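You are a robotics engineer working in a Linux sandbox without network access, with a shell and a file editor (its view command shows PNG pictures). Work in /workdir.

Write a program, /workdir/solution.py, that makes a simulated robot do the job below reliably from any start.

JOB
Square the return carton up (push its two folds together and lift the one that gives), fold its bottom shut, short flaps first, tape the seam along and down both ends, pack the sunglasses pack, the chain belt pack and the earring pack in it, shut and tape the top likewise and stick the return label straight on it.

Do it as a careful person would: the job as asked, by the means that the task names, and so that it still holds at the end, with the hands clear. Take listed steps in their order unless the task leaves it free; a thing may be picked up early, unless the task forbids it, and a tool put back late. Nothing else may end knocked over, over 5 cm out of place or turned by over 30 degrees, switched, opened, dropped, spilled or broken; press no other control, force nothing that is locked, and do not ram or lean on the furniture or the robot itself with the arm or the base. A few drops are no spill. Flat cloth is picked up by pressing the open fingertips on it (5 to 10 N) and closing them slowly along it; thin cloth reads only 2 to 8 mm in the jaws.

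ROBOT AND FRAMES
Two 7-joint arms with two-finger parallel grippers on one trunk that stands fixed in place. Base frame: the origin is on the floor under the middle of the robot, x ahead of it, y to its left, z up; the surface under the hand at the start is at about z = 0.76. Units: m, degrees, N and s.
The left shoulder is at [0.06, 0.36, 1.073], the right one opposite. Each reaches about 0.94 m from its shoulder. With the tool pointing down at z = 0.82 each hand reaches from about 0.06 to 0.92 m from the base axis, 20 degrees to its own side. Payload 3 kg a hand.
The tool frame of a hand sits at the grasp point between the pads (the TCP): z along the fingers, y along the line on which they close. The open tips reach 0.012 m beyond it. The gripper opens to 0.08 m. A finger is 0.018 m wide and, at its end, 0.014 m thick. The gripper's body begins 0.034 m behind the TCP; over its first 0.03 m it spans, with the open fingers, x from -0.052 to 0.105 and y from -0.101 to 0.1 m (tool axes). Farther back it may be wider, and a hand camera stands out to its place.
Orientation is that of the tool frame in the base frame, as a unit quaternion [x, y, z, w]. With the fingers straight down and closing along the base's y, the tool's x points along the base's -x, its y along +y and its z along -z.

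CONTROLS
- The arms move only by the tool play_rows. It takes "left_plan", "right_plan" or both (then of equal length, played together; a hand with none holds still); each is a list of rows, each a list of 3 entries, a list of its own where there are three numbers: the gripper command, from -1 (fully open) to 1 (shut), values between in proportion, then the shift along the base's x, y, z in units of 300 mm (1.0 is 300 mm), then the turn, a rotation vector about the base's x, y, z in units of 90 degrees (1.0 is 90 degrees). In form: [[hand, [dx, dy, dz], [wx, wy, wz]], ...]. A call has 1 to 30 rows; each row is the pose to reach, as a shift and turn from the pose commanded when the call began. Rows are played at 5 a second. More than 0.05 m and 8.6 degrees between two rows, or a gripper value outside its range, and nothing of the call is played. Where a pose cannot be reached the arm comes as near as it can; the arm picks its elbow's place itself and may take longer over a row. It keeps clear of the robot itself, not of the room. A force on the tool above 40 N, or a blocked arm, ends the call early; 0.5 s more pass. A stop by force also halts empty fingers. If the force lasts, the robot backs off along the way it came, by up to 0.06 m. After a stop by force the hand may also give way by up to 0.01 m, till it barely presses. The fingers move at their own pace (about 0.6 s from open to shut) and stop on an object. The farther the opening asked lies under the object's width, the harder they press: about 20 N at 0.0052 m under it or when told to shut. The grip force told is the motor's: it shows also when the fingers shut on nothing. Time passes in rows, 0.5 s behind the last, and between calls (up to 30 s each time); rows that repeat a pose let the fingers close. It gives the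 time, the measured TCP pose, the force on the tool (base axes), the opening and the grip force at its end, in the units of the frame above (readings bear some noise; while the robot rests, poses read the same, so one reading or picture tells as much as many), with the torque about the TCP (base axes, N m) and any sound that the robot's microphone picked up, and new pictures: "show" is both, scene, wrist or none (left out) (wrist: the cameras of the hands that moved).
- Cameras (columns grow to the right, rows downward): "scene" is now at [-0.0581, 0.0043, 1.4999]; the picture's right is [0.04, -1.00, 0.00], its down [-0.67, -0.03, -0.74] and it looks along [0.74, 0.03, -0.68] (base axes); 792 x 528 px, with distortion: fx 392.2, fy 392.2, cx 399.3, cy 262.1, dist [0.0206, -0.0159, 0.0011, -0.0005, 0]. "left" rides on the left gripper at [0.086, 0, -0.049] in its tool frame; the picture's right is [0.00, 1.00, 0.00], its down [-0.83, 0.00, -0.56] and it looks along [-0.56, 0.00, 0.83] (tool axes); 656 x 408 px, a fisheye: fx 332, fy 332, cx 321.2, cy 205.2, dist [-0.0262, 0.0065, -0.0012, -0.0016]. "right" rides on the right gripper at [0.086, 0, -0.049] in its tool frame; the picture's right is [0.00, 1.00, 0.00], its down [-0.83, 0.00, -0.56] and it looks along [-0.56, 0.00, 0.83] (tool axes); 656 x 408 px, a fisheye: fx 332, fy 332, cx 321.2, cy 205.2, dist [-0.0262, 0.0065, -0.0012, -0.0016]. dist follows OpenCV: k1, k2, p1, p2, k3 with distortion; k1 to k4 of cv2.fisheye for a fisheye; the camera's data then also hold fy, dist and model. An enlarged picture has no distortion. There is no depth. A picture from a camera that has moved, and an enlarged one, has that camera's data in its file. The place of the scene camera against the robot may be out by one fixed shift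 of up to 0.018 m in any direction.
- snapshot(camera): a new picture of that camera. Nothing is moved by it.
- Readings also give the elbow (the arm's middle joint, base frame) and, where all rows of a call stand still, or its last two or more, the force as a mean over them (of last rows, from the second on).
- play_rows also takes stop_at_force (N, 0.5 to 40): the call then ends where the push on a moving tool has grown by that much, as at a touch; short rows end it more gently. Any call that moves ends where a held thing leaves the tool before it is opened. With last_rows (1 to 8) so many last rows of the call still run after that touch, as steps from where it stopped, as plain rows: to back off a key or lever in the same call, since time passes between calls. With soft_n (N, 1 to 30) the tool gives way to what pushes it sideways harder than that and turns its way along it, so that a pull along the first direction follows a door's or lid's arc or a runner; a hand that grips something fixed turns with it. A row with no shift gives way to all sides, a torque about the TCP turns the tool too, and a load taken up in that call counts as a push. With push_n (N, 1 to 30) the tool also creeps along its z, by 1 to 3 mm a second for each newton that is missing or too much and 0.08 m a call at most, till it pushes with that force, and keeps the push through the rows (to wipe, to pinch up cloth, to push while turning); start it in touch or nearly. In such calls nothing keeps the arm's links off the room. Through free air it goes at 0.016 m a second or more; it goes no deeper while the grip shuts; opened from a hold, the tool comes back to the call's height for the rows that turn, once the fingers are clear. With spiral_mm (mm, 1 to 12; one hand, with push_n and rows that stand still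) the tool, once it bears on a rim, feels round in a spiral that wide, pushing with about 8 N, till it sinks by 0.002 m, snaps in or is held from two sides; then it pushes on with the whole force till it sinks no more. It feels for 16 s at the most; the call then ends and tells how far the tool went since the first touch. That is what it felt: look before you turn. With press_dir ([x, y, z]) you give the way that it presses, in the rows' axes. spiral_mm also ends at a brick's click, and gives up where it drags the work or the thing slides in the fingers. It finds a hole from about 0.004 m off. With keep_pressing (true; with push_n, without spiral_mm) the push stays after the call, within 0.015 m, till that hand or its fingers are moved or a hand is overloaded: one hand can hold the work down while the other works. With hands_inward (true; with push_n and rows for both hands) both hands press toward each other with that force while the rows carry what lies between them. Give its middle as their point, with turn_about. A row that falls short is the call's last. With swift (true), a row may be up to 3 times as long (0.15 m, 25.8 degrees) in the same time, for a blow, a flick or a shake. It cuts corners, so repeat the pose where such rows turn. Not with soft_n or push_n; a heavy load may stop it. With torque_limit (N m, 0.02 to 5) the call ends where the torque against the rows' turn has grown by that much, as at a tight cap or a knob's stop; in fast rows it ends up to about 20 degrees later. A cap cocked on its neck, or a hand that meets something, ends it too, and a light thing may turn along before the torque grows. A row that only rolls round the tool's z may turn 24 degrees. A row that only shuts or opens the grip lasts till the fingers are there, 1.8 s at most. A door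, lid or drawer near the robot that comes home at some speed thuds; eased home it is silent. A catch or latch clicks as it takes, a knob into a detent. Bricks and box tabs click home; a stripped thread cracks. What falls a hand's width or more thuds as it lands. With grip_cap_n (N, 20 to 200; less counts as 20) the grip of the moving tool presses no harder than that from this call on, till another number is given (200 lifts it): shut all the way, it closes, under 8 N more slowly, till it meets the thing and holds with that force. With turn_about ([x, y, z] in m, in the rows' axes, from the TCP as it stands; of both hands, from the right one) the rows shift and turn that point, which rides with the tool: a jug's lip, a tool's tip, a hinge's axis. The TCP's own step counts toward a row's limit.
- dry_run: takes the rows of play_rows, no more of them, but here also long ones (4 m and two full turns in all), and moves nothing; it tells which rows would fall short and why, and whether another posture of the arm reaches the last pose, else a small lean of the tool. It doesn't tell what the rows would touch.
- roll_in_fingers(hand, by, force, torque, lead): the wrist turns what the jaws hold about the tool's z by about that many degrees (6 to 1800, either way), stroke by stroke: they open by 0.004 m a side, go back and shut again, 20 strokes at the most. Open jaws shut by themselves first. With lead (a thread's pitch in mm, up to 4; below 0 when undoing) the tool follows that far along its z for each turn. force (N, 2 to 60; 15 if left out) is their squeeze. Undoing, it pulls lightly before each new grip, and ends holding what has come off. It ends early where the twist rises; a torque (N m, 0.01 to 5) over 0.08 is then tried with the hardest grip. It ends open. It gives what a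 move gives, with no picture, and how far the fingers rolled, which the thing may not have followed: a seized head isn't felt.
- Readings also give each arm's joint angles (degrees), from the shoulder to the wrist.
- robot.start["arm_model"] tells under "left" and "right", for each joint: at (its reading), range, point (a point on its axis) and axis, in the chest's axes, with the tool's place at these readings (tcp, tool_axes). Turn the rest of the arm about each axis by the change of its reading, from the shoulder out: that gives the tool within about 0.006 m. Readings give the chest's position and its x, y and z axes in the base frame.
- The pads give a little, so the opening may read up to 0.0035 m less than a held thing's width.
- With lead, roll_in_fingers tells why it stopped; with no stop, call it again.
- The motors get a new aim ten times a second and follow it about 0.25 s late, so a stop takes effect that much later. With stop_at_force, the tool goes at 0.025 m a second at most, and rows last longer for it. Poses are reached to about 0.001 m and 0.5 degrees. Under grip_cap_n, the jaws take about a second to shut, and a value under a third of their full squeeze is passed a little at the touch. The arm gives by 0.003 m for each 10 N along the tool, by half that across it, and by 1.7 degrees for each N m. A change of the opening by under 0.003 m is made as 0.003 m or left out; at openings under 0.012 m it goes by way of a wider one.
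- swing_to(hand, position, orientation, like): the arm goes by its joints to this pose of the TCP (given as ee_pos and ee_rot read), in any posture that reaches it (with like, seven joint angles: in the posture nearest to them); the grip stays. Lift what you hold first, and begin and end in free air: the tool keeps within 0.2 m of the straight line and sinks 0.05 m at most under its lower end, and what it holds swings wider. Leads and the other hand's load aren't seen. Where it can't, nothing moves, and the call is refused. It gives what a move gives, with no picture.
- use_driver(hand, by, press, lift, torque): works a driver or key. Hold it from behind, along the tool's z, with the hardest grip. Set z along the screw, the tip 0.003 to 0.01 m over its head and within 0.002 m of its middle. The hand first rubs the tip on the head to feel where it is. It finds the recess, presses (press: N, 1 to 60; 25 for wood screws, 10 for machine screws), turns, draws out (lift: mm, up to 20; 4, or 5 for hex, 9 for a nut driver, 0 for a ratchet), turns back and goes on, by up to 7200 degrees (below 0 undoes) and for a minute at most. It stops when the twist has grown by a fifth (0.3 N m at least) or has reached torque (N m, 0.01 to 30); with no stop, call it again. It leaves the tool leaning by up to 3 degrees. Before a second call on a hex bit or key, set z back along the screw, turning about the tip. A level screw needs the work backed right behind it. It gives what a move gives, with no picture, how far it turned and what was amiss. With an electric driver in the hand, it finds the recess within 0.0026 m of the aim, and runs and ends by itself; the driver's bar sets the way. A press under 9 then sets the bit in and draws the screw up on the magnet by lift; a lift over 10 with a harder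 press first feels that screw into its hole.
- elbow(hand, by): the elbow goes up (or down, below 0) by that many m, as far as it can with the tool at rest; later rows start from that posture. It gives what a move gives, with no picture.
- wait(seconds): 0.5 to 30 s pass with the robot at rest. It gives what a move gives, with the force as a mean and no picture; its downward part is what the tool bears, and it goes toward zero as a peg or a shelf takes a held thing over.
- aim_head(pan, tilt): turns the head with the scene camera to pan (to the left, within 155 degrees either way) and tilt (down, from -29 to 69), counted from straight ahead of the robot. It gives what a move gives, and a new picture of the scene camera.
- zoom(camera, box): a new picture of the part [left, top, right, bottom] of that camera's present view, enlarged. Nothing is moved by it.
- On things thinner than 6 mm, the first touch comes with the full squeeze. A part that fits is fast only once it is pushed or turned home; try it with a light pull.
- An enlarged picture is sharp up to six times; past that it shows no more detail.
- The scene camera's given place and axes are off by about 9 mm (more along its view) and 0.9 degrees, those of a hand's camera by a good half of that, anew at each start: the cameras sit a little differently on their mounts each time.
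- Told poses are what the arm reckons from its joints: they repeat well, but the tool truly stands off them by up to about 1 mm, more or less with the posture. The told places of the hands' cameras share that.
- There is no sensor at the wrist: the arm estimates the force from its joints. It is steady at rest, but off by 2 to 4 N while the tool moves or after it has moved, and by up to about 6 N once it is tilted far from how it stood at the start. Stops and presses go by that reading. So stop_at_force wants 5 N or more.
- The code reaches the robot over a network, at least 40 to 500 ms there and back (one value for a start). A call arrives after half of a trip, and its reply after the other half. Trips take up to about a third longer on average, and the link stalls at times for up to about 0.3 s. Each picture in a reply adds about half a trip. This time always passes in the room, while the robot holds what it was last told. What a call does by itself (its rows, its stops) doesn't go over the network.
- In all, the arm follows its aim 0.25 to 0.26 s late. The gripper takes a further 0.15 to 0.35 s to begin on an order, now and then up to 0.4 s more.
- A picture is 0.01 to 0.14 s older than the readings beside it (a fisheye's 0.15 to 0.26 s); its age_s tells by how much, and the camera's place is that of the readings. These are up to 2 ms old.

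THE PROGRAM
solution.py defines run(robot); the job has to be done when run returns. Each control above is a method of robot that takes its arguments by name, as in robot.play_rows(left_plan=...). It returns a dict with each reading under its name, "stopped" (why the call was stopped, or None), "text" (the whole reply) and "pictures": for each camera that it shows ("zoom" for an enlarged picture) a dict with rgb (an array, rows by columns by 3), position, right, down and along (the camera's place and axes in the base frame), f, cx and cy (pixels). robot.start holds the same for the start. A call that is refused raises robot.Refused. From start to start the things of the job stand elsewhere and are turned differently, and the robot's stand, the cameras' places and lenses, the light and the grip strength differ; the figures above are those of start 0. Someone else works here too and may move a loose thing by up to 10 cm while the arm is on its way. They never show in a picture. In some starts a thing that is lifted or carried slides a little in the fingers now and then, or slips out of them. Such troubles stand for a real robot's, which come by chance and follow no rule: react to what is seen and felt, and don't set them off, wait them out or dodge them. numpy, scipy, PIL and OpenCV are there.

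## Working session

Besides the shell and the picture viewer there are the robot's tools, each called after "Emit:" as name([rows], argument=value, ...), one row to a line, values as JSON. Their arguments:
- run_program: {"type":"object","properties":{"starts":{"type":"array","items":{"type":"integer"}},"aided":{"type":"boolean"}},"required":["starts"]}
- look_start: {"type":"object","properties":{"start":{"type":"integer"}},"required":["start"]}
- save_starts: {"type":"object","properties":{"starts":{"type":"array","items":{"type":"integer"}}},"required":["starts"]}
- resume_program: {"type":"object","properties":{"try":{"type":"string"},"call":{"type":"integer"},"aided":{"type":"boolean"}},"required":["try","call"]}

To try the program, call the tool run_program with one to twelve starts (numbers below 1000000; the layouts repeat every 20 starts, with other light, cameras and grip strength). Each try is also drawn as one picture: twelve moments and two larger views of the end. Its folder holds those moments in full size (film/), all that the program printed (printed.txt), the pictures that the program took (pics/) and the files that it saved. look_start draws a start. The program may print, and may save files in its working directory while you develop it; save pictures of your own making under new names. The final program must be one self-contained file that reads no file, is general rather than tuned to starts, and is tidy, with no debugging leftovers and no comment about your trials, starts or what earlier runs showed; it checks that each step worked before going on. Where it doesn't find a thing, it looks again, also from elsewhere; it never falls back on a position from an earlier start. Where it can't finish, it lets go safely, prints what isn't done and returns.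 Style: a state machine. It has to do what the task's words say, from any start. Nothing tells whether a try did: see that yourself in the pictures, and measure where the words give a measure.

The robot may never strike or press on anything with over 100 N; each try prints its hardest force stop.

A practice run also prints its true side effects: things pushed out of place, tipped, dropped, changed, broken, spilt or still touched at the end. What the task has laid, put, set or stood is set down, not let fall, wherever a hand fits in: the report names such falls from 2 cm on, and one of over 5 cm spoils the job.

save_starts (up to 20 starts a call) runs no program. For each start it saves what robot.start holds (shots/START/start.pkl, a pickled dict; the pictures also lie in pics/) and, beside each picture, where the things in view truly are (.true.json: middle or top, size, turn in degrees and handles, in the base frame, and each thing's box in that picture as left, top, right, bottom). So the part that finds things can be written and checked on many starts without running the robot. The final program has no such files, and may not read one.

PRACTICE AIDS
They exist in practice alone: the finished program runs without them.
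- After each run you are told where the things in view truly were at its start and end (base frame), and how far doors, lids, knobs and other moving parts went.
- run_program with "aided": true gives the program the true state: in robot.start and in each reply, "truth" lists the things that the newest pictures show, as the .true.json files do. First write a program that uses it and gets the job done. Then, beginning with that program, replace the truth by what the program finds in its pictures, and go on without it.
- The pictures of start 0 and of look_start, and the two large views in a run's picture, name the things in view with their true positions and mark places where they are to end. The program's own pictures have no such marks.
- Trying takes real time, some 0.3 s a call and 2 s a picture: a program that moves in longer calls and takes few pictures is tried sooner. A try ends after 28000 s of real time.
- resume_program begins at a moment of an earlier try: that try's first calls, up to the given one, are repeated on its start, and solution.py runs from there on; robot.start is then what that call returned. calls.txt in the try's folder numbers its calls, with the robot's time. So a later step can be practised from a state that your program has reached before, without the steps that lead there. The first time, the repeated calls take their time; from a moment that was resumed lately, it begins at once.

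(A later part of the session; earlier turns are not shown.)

View /tmp/m.png

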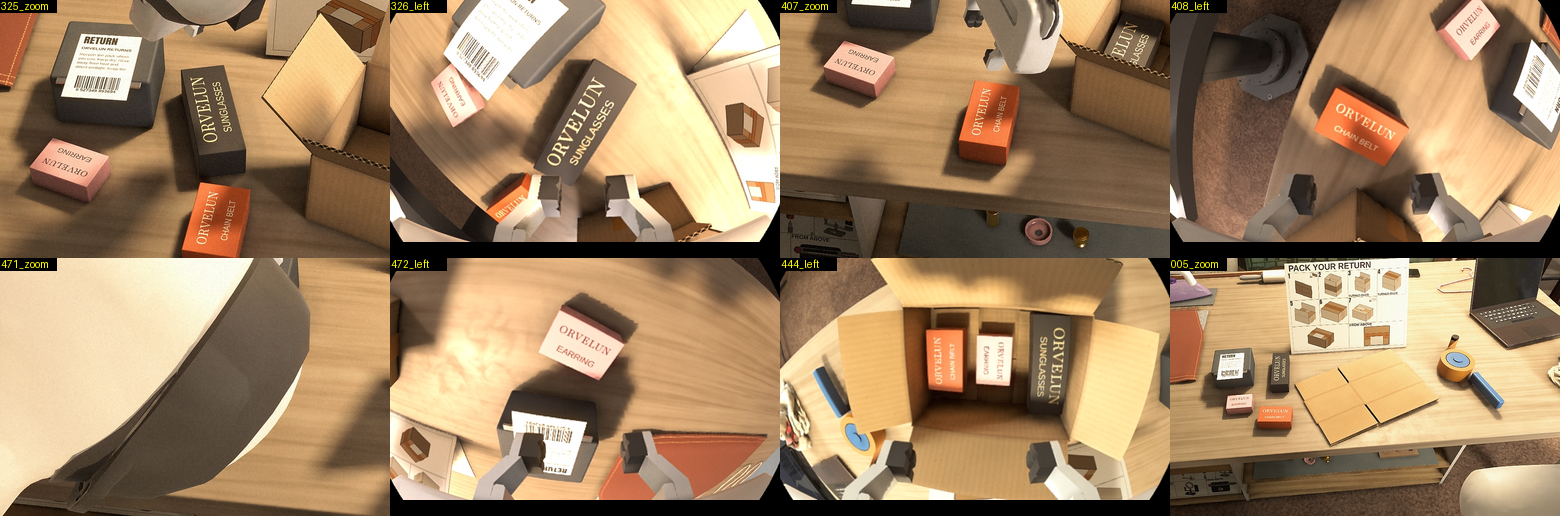

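```bash
cd /workdir; ls; wc -l src/*.py; cat src/h_job.py
```

```text
__pycache__
dev
pics
runs
shots
solution.py
src
start0
  148 src/a_geom.py
   90 src/b_chain.py
  206 src/c_arms.py
  242 src/d_ways.py
  226 src/e_view.py
   55 src/f_shapes.py
  158 src/g_eyes.py
  721 src/h_job.py
 1846 total


Carried = collections.namedtuple("Carried", "name grip above")


class Job:
    """The states of the job. Each does its step, checks it, and names the state that follows."""

    CHECKS = {"square": "make_room", "run_gun": "check_gun", "fetch_gun": "check_gun", "flip": "check_flip",
              "smooth": "check_label"}

    def __init__(self, robot):
        self.arms = Arms(robot)
        self.eyes = Eyes(self.arms)
        self.at = self.eyes.at
        self.end, self.interrupted = "bottom", None
        self.slots, self.carried = {}, {}
        self.place = self.brink = self.gun_home = None
        self.todo = ["square the carton up", "fold the bottom shut", "tape the bottom", *(f"pack the {name}" for name in PACKS),
                     "fold the top shut", "tape the top", "stick the label on"]

    @property
    def box(self):
        return self.at["carton"]

    @property
    def rim(self):
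        return RIM[self.end]

    @property
    def top(self):
        return self.rim + CARD / 2

    def tick(self, step):
        self.todo = [other for other in self.todo if other != step]

    def within(self, way):
        return [self.box * pose for pose in way]

    # Keeping track of the things

    def expect(self, pose=None, short=None, long=None):
        """Notes how the carton and its flaps should stand now, and keeps the arms' ways clear of them."""
        eyes = self.eyes
        if pose:
            self.at["carton"] = placed(*pose.p[:2], pose.yaw % 180)
        eyes.angles = np.array([was if now is None else now for was, now in zip(eyes.angles, (short, short, long, long))], float)
        ends = np.abs([Flap(out, self.rim).at(angle, FLAP, 0) for out, angle in zip(OUTS, eyes.angles)])
        for name, pair in (("short flaps", ends[:2]), ("long flaps", ends[2:])):
            self.arms.obstacles[name] = self.box, np.max([*pair, (LENGTH / 2, WIDTH / 2, self.rim)], 0) + 0.003

    def see(self, name, flaps=()):
        """Where the thing is now; of the carton, these flaps are looked for at any angle."""
        if not self.eyes.look(name, flaps):
            raise Trouble(f"the {name} is not where it was")
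        if name == "carton":
            self.expect()
        return self.at[name]

    def stays(self):
        """Whether the carton is still in its place. A look past the arms doesn't tell that place any better."""
        was = self.box
        if self.see("carton").near(was, 0.012, 5):
            self.expect(was)
            return True
        return False

    def approach(self, name, ways):
        """Brings the hands to a thing and looks again; gives their ways, fitted to where the thing then is."""
        for _ in range(4):
            was = self.at[name]
            chosen = self.arms.bring(**ways())
            now = self.see(name)
            if now.near(was, 0.015, 6):
                return {h: [now * was.inv() * pose for pose in way] for h, way in chosen.items()}
        raise Trouble(f"the {name} does not stay in its place")

    def peer(self, h, target, out, height):
        """The view of a hand's camera from so far out of a target and above it."""
        self.arms.bring(**{h: [[viewpoint(target, out, height)]]})
        return self.eyes.glance(h)

    def circle(self, height, **targets):
        """The views of the hands' cameras from two sides of their targets."""
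        views = []
        for side in (-65, 65):
            self.arms.bring(**{h: [[viewpoint(target, 0.2 * heading(azimuth(self.arms.chains[h].shoulder - target) + side), height)]]
                               for h, target in targets.items()})
            views += self.eyes.glance(*targets)
        return views

    def search(self, name, fallen=False):
        """Looks for a thing where it was; failing that from other sides, and all over the table. True if it is found."""
        eyes, h, flaps = self.eyes, self.nearer(name), range(4) if name == "carton" else ()
        found = not fallen and eyes.look(name, flaps)
        if not found and name in PACKS and self.end == "top":
            found = self.packed(name, self.peer(h, self.box.p, -0.03 * X, 0.42))
        if not found:
            views = self.circle(0.44, **{h: grounded(self.at[name]).p})
            self.arms.park(h)
            views += eyes.take(self.at[name].p, 0.35)
            found = eyes.recover(name, views) and eyes.locate(name, views, flaps)
        if name == "carton":
            self.expect()
        return bool(found)

    def nearer(self, name):
        return "right" if name == "gun" or self.at[name].p[1] < self.place[1] + 0.06 else "left"

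    def around(self, but=None):
        """What the hands have to keep clear of when they come down to the table."""
        things = [(self.at[name], np.multiply(self.eyes.sizes[name], (0.5, 0.5, 1))) for name in PACKS if name in self.at and name != but]
        things += [(self.at["label"] * placed(0.0145, 0, 0, -FEEDER), (0.0715, 0.06, FEEDER + 0.001))]
        if "carton" in self.at:
            things += [self.arms.obstacles["short flaps"], self.arms.obstacles["long flaps"]]
        if but == "gun":
            return things + [self.arms.obstacles["behind"]]
        return things + [(grounded(self.at["gun"]) * placed(*middle, 0, 0), size) for middle, size in GUN_BLOCKS]

    def survey(self):
        arms, eyes = self.arms, self.eyes

        def find(name, height, turns):
            merit, shape = eyes.anywhere(name, hands, Pose(Z * height), turns)
            eyes.accept(name, shape)
            return merit

        self.at.clear()
        arms.obstacles["table"] = placed(0.9, 0, 0), (0.6, 1.2, FEEDER)
        arms.park(*SIDES)
        hands, flat_turns = eyes.glance(*SIDES), range(-132, -47, 7)
        find("flat carton", 0, flat_turns)
        middle = self.at["flat carton"].p
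        scene = eyes.take(middle, 0.55, [])
        hands += self.circle(0.34, left=middle + 0.16 * Y, right=middle - 0.12 * Y)
        find("flat carton", 0, flat_turns)
        eyes.calibrate(hands)
        if eyes.locate("flat carton", hands) < SURE:
            raise Trouble("the flat carton is not found")
        merits = {"label": find("label", FEEDER, range(-60, 61, 12)), "gun": find("gun", GUN_HEIGHT, range(-40, 61, 8)),
                  **{name: find(name, 0, range(-90, 90, 12)) for name in PACKS}}
        x, y = self.at["flat carton"].p[:2]
        self.place, self.brink = (x - np.interp(x, (0.5, 0.66), (-0.02, 0.045)), y + 0.05), x - 0.13
        arms.obstacles["behind"] = placed(x + 0.6, -0.3, 0), (0.4, 0.6, 0.28)
        for name in (name for name, merit in merits.items() if merit < SURE):
            if not self.search(name, fallen=True):
                raise Trouble(f"the {name} is not found")
        eyes.calibrate(scene + hands)
        self.gun_home = self.at["gun"]
        return "make_room"

    # Getting over a trouble

    def let_go(self):
        """Puts back what the hands carry and takes them away from the work. Gives the names of things that have fallen."""
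        arms, fallen = self.arms, []
        arms.call("wait", seconds=0.5)
        arms.settle(*SIDES)
        for h, (name, grip, above) in list(self.carried.items()):
            if not arms.holds(h):
                self.unload(h)
                if name != "label":
                    self.at[name] = self.at[name].shifted((arms.aim[h].p - self.at[name].p) * (X + Y))
                    fallen.append(name)
                continue
            arms.move(**{h: arms.aim[h].shifted(Z * 0.12)}, step=0.02)
            if name != "label":
                arms.go(**{h: above})
                self.set_down(h, grip)
        free = [h for h in SIDES if h not in self.carried]
        low = {h: arms.aim[h] for h in free if arms.aim[h].p[2] < TABLE + 0.3}
        if low:
            arms.grip(**{h: min(0.08, arms.opening(h) + 0.02 * arms.holds(h)) for h in low}, hold=3)
            with contextlib.suppress(Trouble):
                arms.move(**{h: [arms.aim[h].back(0.045), arms.aim[h].back(0.045).shifted(Z * 0.12)] for h in low}, step=0.02)
        arms.park(*free)
        return fallen

    def review(self):
        """Finds out anew where everything is, before the step that was interrupted is taken up again."""
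        fallen = self.let_go()
        if self.interrupted != "survey":
            for name in sorted(self.at, key=lambda name: "carton" not in name):
                if name != "label" or self.interrupted not in ("stick", "smooth", "check_label"):
                    self.search(name, name in fallen)
        return self.CHECKS.get(self.interrupted, self.interrupted)

    def give_up(self):
        with contextlib.suppress(Trouble, self.arms.robot.Refused):
            self.let_go()
        print("Not done:", "; ".join(self.todo))

    # Loose things: the packs and the tape gun

    def loose(self, name):
        return Loose.gun(round(self.at[name].R[2, 2])) if name == "gun" else Loose.pack(self.eyes.sizes[name])

    def graspable(self, name, grip):
        """Whether a grip is in reach and keeps the hand clear of the thing's neighbours."""
        stretch = np.linalg.norm(grip.back(0.21).p - self.arms.chains[self.nearer(name)].shoulder)
        return stretch < REACH and distance(grip * HAND_HULL, self.around(name)).min() > 0.005

    def pickings(self, name):
        """The ways to grip a thing; those of the best kind if there are any."""
        grips = [grounded(self.at[name]) * grip for grip in self.loose(name).grips]
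        kinds = [[[grip.shifted(Z * 0.12), grip] for grip in kind if self.graspable(name, grip)] for kind in (grips[:2], grips[2:])]
        return kinds[0] or kinds[1]

    def pick(self, h, name, grip, jaws):
        """Comes down on a thing and grips it; notes the way back, should it have to be put down again."""
        arms, above = self.arms, self.arms.joints(h)
        arms.move(**{h: grip.shifted(Z * 0.03)}, step=0.03)
        arms.move(**{h: grip}, step=0.012, hold=1)
        self.carried[h] = Carried(name, arms.aim[h], above)
        arms.load[h] = grip.inv() * grounded(self.at[name]) * self.loose(name).outline
        arms.grip(**{h: jaws}, hold=4)
        self.feel(h)

    def feel(self, h):
        if not self.arms.holds(h):
            raise Trouble(f"the {self.carried[h].name} is not in the fingers")

    def set_down(self, h, grip):
        arms = self.arms
        self.feel(h)
        arms.move(**{h: grip.shifted(Z * 0.025).opened(None)}, step=0.02, spin=5)
        arms.move(**{h: grip.shifted(Z * 0.002).opened(None)}, step=0.006, hold=1)
        arms.grip(**{h: self.carried[h].grip.jaws}, hold=3)
        self.unload(h)
        arms.move(**{h: arms.aim[h].shifted(Z * 0.12)}, step=0.03)

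    def unload(self, h):
        del self.carried[h]
        self.arms.load[h] = np.zeros((0, 3))

    def shove(self, name):
        """Slides a thing, with the fingertips on it, to where the hand has room to grip it."""
        arms, h, loose, start, others = self.arms, self.nearer(name), self.loose(name), grounded(self.at[name]), self.around(name)

        def room(frames, points):
            return distance(np.array([frame * points for frame in frames]), others).min(1)

        def stretch(hand):
            return np.linalg.norm(hand.back(0.21).p - arms.chains[h].shoulder)

        shifts = itertools.product(np.linspace(-0.09, 0.03, 9), np.linspace(-0.075, 0.075, 11), loose.turns)
        goals = [placed(*(start.p[:2] + [x, y]), start.yaw + a) for x, y, a in shifts
                 if x >= 0 or start.p[0] + x > self.brink + loose.size[0] / 2]
        free = np.minimum(room(goals, loose.outline), room([start.toward(goal, 0.5) for goal in goals], loose.outline) + 0.005)
        grips = [np.minimum(room(goals, grip * HAND_HULL), [REACH - stretch(goal * grip) for goal in goals]) for grip in loose.grips[:2]]
        worth = np.minimum(np.minimum(free, np.max(grips, 0)), 0.016)
        goal = goals[np.argmax(worth - [np.dot(start.gap(goal), (0.04, 0.00006)) for goal in goals])]
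        hands = [loose.pressed(yaw, lean) for yaw in range(0, 360, 30) for lean in (0, -18, 18)]
        clear = [room([start.toward(goal, share) for share in (0, 0.5, 1)], hand * HAND_HULL).min() for hand in hands]
        hands = [hand for hand, free in zip(hands, clear) if free >= min(0.005, max(clear))]
        hands = sorted(hands, key=lambda hand: max(REACH, stretch(start * hand)) - 0.1 * hand.jaws)[:8]
        stages = (start, 0.12), (start, 0.02), (start, 0), (goal, 0), (goal, 0.1)
        way = arms.bring(**{h: [[(frame * hand).shifted(Z * up) for frame, up in stages] for hand in hands]})[h]
        if not grounded(self.see(name)).near(start, 0.006, 4):
            return
        arms.move(**{h: way[1]}, step=0.03)
        arms.move(**{h: way[2]}, step=0.004, hold=1)
        arms.move(**{h: way[3]}, step=0.01, spin=4, hold=1)
        arms.move(**{h: way[4]}, step=0.03)
        self.at[name] = goal * start.inv() * self.at[name]
        self.see(name)

    # Squaring the carton up, and moving it

    def make_room(self):
        """Slides the flat carton to where the hands can come down beside its folds."""
        arms, flat, level = self.arms, self.at["flat carton"], Pose(0 * Z)
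        hull = np.concatenate([*(squaring_way(h, level, level)[2] * HAND_HULL for h in SIDES), FLAT_HULL])
        farthest = max((flat * FLAT_HULL)[:, 0].max(), flat.p[0] + 0.16, 0.63) + 0.001
        places = [placed(x, flat.p[1] + y, yaw) for x in np.clip(flat.p[0] + np.linspace(-0.04, 0.03, 8), 0.44, 0.7)
                  for y in np.linspace(-0.06, 0.06, 13) for yaw in range(-110, -67, 3)]
        places = [flat, *(place for place in places if (place * FLAT_HULL)[:, 0].max() < farthest)]
        room = distance(np.array([place * hull for place in places]), self.around()).min(1)
        k = 1 + np.argmax(np.minimum(room[1:], 0.022) - [np.dot(flat.gap(place), (0.05, 0.0001)) for place in places[1:]])
        if room[0] > min(0.012, room[k] - 0.004) and 0.43 < flat.p[0] < 0.71:
            return "square"

        def ways():
            stages = (*((self.at["flat carton"], up) for up in (0.15, 0.025, 0.008)), (places[k], 0.008), (places[k], 0.1))
            hands = {"left": touch(-0.135 * X, Z, leaning(heading(220), 15), heading(220), 0), "right": tip(0.135 * X, -Z, -Y, 0)}
            return {h: [[(frame * hands[h]).shifted(Z * up) for frame, up in stages]] for h in SIDES}

        way = self.approach("flat carton", ways)
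        self.both(way, 1, step=0.03)
        self.both(way, 2, step=0.004, hold=1)
        self.both(way, 3, step=0.008, spin=3, hold=1)
        self.both(way, 4, step=0.03)
        self.at["flat carton"] = places[k]
        self.see("flat carton")
        return "make_room"
< truncated lines 315-425 >
...), key=lambda choice: arms.plan(**choice)[0])

        way = self.approach("carton", ways)
        self.both(way, 1, step=0.03)
        self.both(way, slice(2, -1), step=0.012)
        self.both(way, -1)
        self.expect(short=58)
        self.see("carton", (0, 1))
        return "fold_long" if self.eyes.angles[:2].min() > 45 else "fold_short"

    def fold_long(self):
        """One hand holds the short flaps down while the other lays a long flap over them; then both long flaps are creased."""
        arms, ends = self.arms, {"left": X, "right": -X}

        def rest(side):
            return self.eyes.angles[2 if side[1] > 0 else 3]

        def pinch_ways(h, side):
            def rolled(angles, jaws=0.0, inset=0.018, over=0.0):
                flap = Flap(side, self.rim)
                return self.within([pinch(flap, ends[h], a, jaws, inset).shifted(over * flap.normal(a)) for a in angles])

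            return both_rolls(rolled([rest(side)], 0.045, -0.06) + rolled([rest(side)], 0.045) + rolled(np.linspace(rest(side), 60, 11))
                              + rolled((66, 72, 76, 76, 76, 60, 48, 35)) + rolled([35], 0.03) + rolled([35], 0.03, -0.035)
                              + rolled([30], 0, -0.035, 0.03) + rolled([30], 0, 0.006, 0.03)
                              + rolled((35, 45, 55, 65, 75, 82, 86, 86, 86, 70, 50, 35), 0, 0.006, PAD + 0.002)
                              + rolled([35], 0, -0.07, 0.03))

        def holding(side):
            return [self.within([holder(self.rim, -side, 60, 0.1), holder(self.rim, -side, 60, 0.02)]
                                + [holder(self.rim, -side, a) for a in (*range(60, 93, 4), 92)])]

        def ease(side):
            second = max((found[1] for found in arms.postures("right", pinch_ways("right", -side))), default=-math.inf)
            return rest(side) > 20, min(arms.plan(left=pinch_ways("left", side), right=holding(side))[0], second)

        def nip(h):
            arms.grip(**{h: 0}, hold=3)
            if not arms.holds(h):
                raise Trouble("the flap is not between the fingers")

        if self.eyes.angles[2:].min() > 28:
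            self.tick(f"fold the {self.end} shut")
            return "align"
        first = max((Y, -Y), key=ease)
        way = self.approach("carton", lambda: {"left": pinch_ways("left", first), "right": holding(first)})
        self.both(way, 1, step=0.025)
        nip("left")
        arms.move(right=way["right"][2:], step=0.012)
        arms.move(left=way["left"][3:13], step=0.014, spin=6.5, hold=1)
        arms.move(right=way["right"][0].shifted(Z * 0.01), step=0.03)
        way["right"] = arms.bring(right=pinch_ways("right", -first))["right"]
        arms.move(right=way["right"][1], step=0.025)
        nip("right")
        arms.move(right=way["right"][3:13], step=0.014, spin=6.5)
        self.both(way, slice(13, 21), step=0.014, spin=6.5)
        self.both(way, 21, hold=3)
        self.both(way, slice(22, 25), step=0.02, hold=1)
        self.both(way, slice(25, 32), step=0.014, spin=6.5, hold=1)
        self.both(way, slice(34, None), step=0.025)
        self.expect(short=SHUT, long=42)
        self.see("carton", (2, 3))
        return "fold_long"

    def spread(self):
        """Bends the top flaps outward, a pair at a time, so that the hand fits in."""
        upright = np.flatnonzero(self.eyes.angles > -22)
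        if not len(upright):
            return "pack"
        pair, out, most, leans = ("short", X, 95, (22, 15)) if upright[0] < 2 else ("long", Y, 75, (25, 10))
        flaps = dict(zip(SIDES, (Flap(out, self.rim), Flap(-out, self.rim))))
        way = self.approach("carton", lambda: {
            h: [self.within(spread_way(flaps[h], most, lean, camera)) for camera in (1, -1)[:1 + (h == "left" and pair == "short")]]
            for h, lean in zip(SIDES, leans)})
        self.both(way, slice(1, 3), step=0.02)
        self.both(way, slice(3, 10), step=0.012)
        self.both(way, slice(10, None), step=0.02)
        self.expect(**{pair: -most / 2})
        self.see("carton", (0, 1) if pair == "short" else (2, 3))
        return "spread"

    # Taping: a strip runs up the right end wall and along the seam past its middle; two strips make the seal

    def hold_shut(self):
        arms, rim = self.arms, self.rim
        way = [straddle(rim, 33, 0.06), straddle(rim, 33, 0.015), *(straddle(rim, angle) for angle in np.linspace(33, SHUT, 13)),
               straddle(rim, 90, 0.0015, 35), straddle(rim, 90, -0.0045, 35)]
        if self.aligned():
            way = self.approach("carton", lambda: {"left": both_rolls(self.within(way))})["left"]
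        if not self.aligned():
            return "align"
        arms.move(left=way[1], step=0.025)
        arms.move(left=way[2:], step=0.008, hold=2)
        self.expect(None, SHUT, SHUT)
        return "run_gun"

    def gun_way(self, gun):
        """From above the lying gun down to it, up and over to the carton, and along the tape's path."""
        edge, r = -LENGTH / 2 - CARD, ROLLER_RADIUS
        stations = [(edge - 0.07, 0.01, -55), (edge - 0.025, -0.057, -55), (edge - r + 0.007, -0.057, -55),
                    (edge - r + 0.007, -0.005, -55), (edge - r + 0.005, 0.006, -50), (edge - 0.003, r + 0.0005, -35),
                    (edge + 0.006, r - 0.0005, -25), (edge + 0.012, r - 0.004, -20), (0.015, r - 0.004, -20),
                    (0.012, 0.03, -35), (-0.04, 0.13, -45)]
        grip = gun * GUN_GRIP
        path = self.within([taping(self.top, *station) * GUN_GRIP for station in stations])
        lifted = grip.shifted(Z * 0.12)
        return [lifted.opened(0.05), grip, lifted, lifted.toward(path[0], 0.5).shifted(Z * 0.04), *path]

    def run_gun(self):
        arms = self.arms
        grip = self.approach("gun", lambda: {"right": [self.gun_way(self.at["gun"])]})["right"][1]
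        if not self.at["gun"].near(self.gun_home, 0.03, 15):
            self.gun_home = self.at["gun"]
        self.todo.append("put the tape gun back")
        self.pick("right", "gun", grip, 0)
        arms.move(right=self.gun_way(self.at["gun"])[2:5], step=0.02, spin=5)
        way = self.gun_way(self.gun_home)
        if self.stays() and self.eyes.in_hand():
            arms.move(right=way[5], step=0.025)
            self.feel("right")
            arms.move(right=way[6], step=0.005, hold=2)
            arms.move(right=way[7], step=0.005)
            arms.move(right=way[8:12], step=0.008, spin=4)
            arms.move(right=way[12], step=0.006, hold=1)
            arms.move(right=way[13:], step=0.015, spin=4)
        self.feel("right")
        arms.go(right=self.carried["right"].above)
        self.set_down("right", way[1])
        self.at["gun"] = self.gun_home
        arms.move(left=arms.aim["left"].shifted(Z * 0.07), step=0.02)
        return "check_gun"

    def check_gun(self):
        if not self.see("gun").near(self.gun_home, 0.025, 12):
            return "fetch_gun"
        self.tick("put the tape gun back")
        return "check_tape"

    def fetch_gun(self):
        """Takes the tape gun back from where it has fallen: by the usual grip if that can be had, else hanging by its tail."""
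        arms, up = self.arms, round(self.at["gun"].R[2, 2])

        def level(gun):
            return [(gun * GUN_GRIP).shifted(Z * 0.12).opened(0.05), gun * GUN_GRIP]

        def hanging():
            return [[*way, way[1].shifted(Z * 0.33).opened(None)] for way in self.pickings("gun")]

        if not up:
            way = self.approach("gun", lambda: {"right": both_rolls(toppling(self.at["gun"]))})["right"]
            arms.move(right=way[1:], step=0.012)
            self.search("gun", fallen=True)
            return "check_gun"
        if up > 0 and self.graspable("gun", self.at["gun"] * GUN_GRIP) and arms.plan(right=[level(self.at["gun"])])[0] > 3:
            self.pick("right", "gun", self.approach("gun", lambda: {"right": [level(self.at["gun"])]})["right"][1], 0)
            arms.move(right=arms.aim["right"].shifted(Z * 0.12), step=0.02)
            way = arms.bring(right=[[pose.opened(None) for pose in level(self.gun_home)]])["right"]
        elif arms.plan(right=hanging())[0] > 0:
            _, grip, lifted = self.approach("gun", lambda: {"right": hanging()})["right"]
            self.pick("right", "gun", grip, 0)
            arms.move(right=lifted, step=0.015)
            arms.load["right"] = np.outer(np.linspace(0.05, 0.25, 5), -Z @ grip.R)
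            roll = up * np.sign(grip.R[:, 0] @ self.at["gun"].R[:, 0])
            way = arms.bring(right=[[self.gun_home * pose for pose in laying_out(roll)]])["right"]
            arms.move(right=way[1:-1], step=0.015, spin=5)
        else:
            self.shove("gun")
            return "check_gun"
        self.set_down("right", way[-1])
        self.at["gun"] = self.gun_home
        return "check_gun"

    def check_tape(self):
        """Looks at the right end of the carton and along its seam."""
        eyes, wall = self.eyes, -LENGTH / 2 - CARD
        self.arms.park("left")
        views = self.peer("right", self.box * (X * wall + Z * self.top), -0.17 * self.box.R[:, 0], 0.17)
        views += eyes.take(self.box * (Z * self.top), 0.26, ["left"])
        if not eyes.locate("carton", views, (2, 3)):
            raise Trouble("the carton is not where it was")
        if eyes.angles[2:].max() < 80:
            self.expect()
            return "hold_shut"
        self.expect(None, SHUT, SHUT)
        leg = [(wall - 0.0005, 0, self.top - down) for down in (0.038, 0.014)]
        taped = eyes.taped(leg + [(x, 0, self.top + 0.003) for x in (-0.095, -0.05, 0, 0.05, 0.095)], views)
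        if not taped[:5].all():
            return "hold_shut"
        if not taped[5:].all():
            return "turn_round"
        self.tick(f"tape the {self.end}")
        return "flip" if self.end == "bottom" else "peel"

    # The packs

    def packed(self, name, views):
        """Whether a pack shows in the carton; if so, it counts as packed."""
        slot = self.eyes.inside(name, views)
        if slot is not None:
            self.slots[name] = slot
            self.tick(f"pack the {name}")
            del self.at[name]
        return slot is not None

    def pack(self):
        arms, waiting = self.arms, [name for name in PACKS if name not in self.slots]

        def layings(h, slot):
            return [self.within(laying(h, slot, camera)) for camera in (1, -1)]

        def ease(h, ways):
            return max((found[1] for found in arms.postures(h, ways)), default=-math.inf)

        if not waiting:
            arms.obstacles.pop("flaps", None)
            return "fold_short"
        name = waiting[0]
        arms.obstacles["flaps"] = self.box, (0.17, 0.13, 0.165)
        if not self.pickings(name):
            self.shove(name)
            return "pack"
        slots = [slot for slot in (1, -1) if slot not in self.slots.values()] or [0]
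        h, slot = max(itertools.product(SIDES, slots), key=lambda c: min(ease(c[0], self.pickings(name)), ease(c[0], layings(*c))))
        arms.park(SIDES[h == "left"])
        width = self.eyes.sizes[name][1]
        self.pick(h, name, self.approach(name, lambda: {h: self.pickings(name)})[h][1], width - 0.0035)
        arms.move(**{h: arms.aim[h].shifted(Z * 0.14)}, step=0.025)
        above, put = self.approach("carton", lambda: {h: layings(h, slot)})[h]
        arms.move(**{h: put.shifted(Z * 0.1)}, step=0.02)
        self.feel(h)
        if not arms.move(**{h: put}, step=0.008, feel=True, stop_at_force=10) and arms.aim[h].p[2] > TABLE + 0.085:
            raise Trouble(f"the {name} does not go in")
        arms.grip(**{h: width + 0.01}, hold=3)
        self.unload(h)
        arms.move(**{h: above}, step=0.02)
        self.see("carton")
        if not self.packed(name, self.eyes.glance(h)):
            self.search(name, fallen=True)
        return "pack"

    # The label

    def spot(self):
        return self.box * placed(0, 0.039, 180, self.top)

    def on_spot(self, way):
        return [self.spot() * pose for pose in way]

    def peel(self):
        arms = self.arms
        if self.carried:
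            return "stick"
        arms.park("right")
        way = self.approach("label", lambda: {
            "left": [[self.at["label"] * pose for pose in peeling(camera)] + self.on_spot(sticking(camera)) for camera in (1, -1)]})["left"]
        arms.move(left=way[1], step=0.025)
        arms.move(left=way[2:4], step=0.01, hold=1)
        self.carried["left"] = Carried("label", way[3], None)
        arms.grip(left=0, hold=3)
        self.feel("left")
        arms.move(left=way[4:7], step=0.01)
        self.feel("left")
        return "stick"

    def stick(self):
        """The left hand lays the label down, and the right one holds it while the left lets go."""
        arms = self.arms
        if not self.carried:
            return "check_label"
        camera = np.sign(self.carried["left"].grip.R[:, 0] @ self.at["label"].R[:, 1])
        arms.move(left=self.on_spot(sticking(camera))[0], step=0.025)
        arms.bring(right=[self.on_spot(smoothing())])
        if not self.stays():
            return "stick"
        self.feel("left")
        way, wipe = self.on_spot(sticking(camera)), self.on_spot(smoothing())
        arms.move(left=way[1], step=0.015)
        arms.move(left=way[2:], step=0.006)
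        arms.move(right=wipe[1], step=0.02)
        arms.move(right=wipe[2], step=0.006, hold=1)
        arms.move(left=way[-1].shifted(Z * 0.004).opened(0.014), hold=3)
        self.unload("left")
        arms.move(left=arms.aim["left"].shifted(self.spot().R @ [-0.05, 0, 0.005]), step=0.008)
        arms.move(left=arms.aim["left"].shifted(self.spot().R @ [-0.1, 0, 0.08]))
        arms.move(right=wipe[3:], step=0.008)
        return "check_label"

    def smooth(self):
        wipe = self.approach("carton", lambda: {"right": [self.on_spot(smoothing())]})["right"]
        self.arms.move(right=wipe[1], step=0.02)
        self.arms.move(right=wipe[2:], step=0.008)
        return "check_label"

    def check_label(self):
        self.arms.park("left")
        views = self.peer("right", self.spot().p, -0.08 * Y, 0.25)
        self.arms.park("right")
        self.see("carton")
        paper = self.eyes.paper(self.spot(), views + self.eyes.take(self.spot().p, 0.16, []))
        if paper is None:
            return "smooth"
        if abs(paper[2]) < 8:
            self.tick("stick the label on")
        return "give_up" if self.todo else None


def run(robot):
    job, state, visits = Job(robot), "survey", collections.Counter()
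    while state:
        stage = state, job.end, len(job.slots)
        visits[stage] += 1
        try:
            state = getattr(job, state if visits[stage] <= PATIENCE else "give_up")()
        except (Trouble, robot.Refused) as trouble:
            print(f"Trouble in {state}: {trouble}")
            job.interrupted, state = job.interrupted if state == "review" else state, "review"
```

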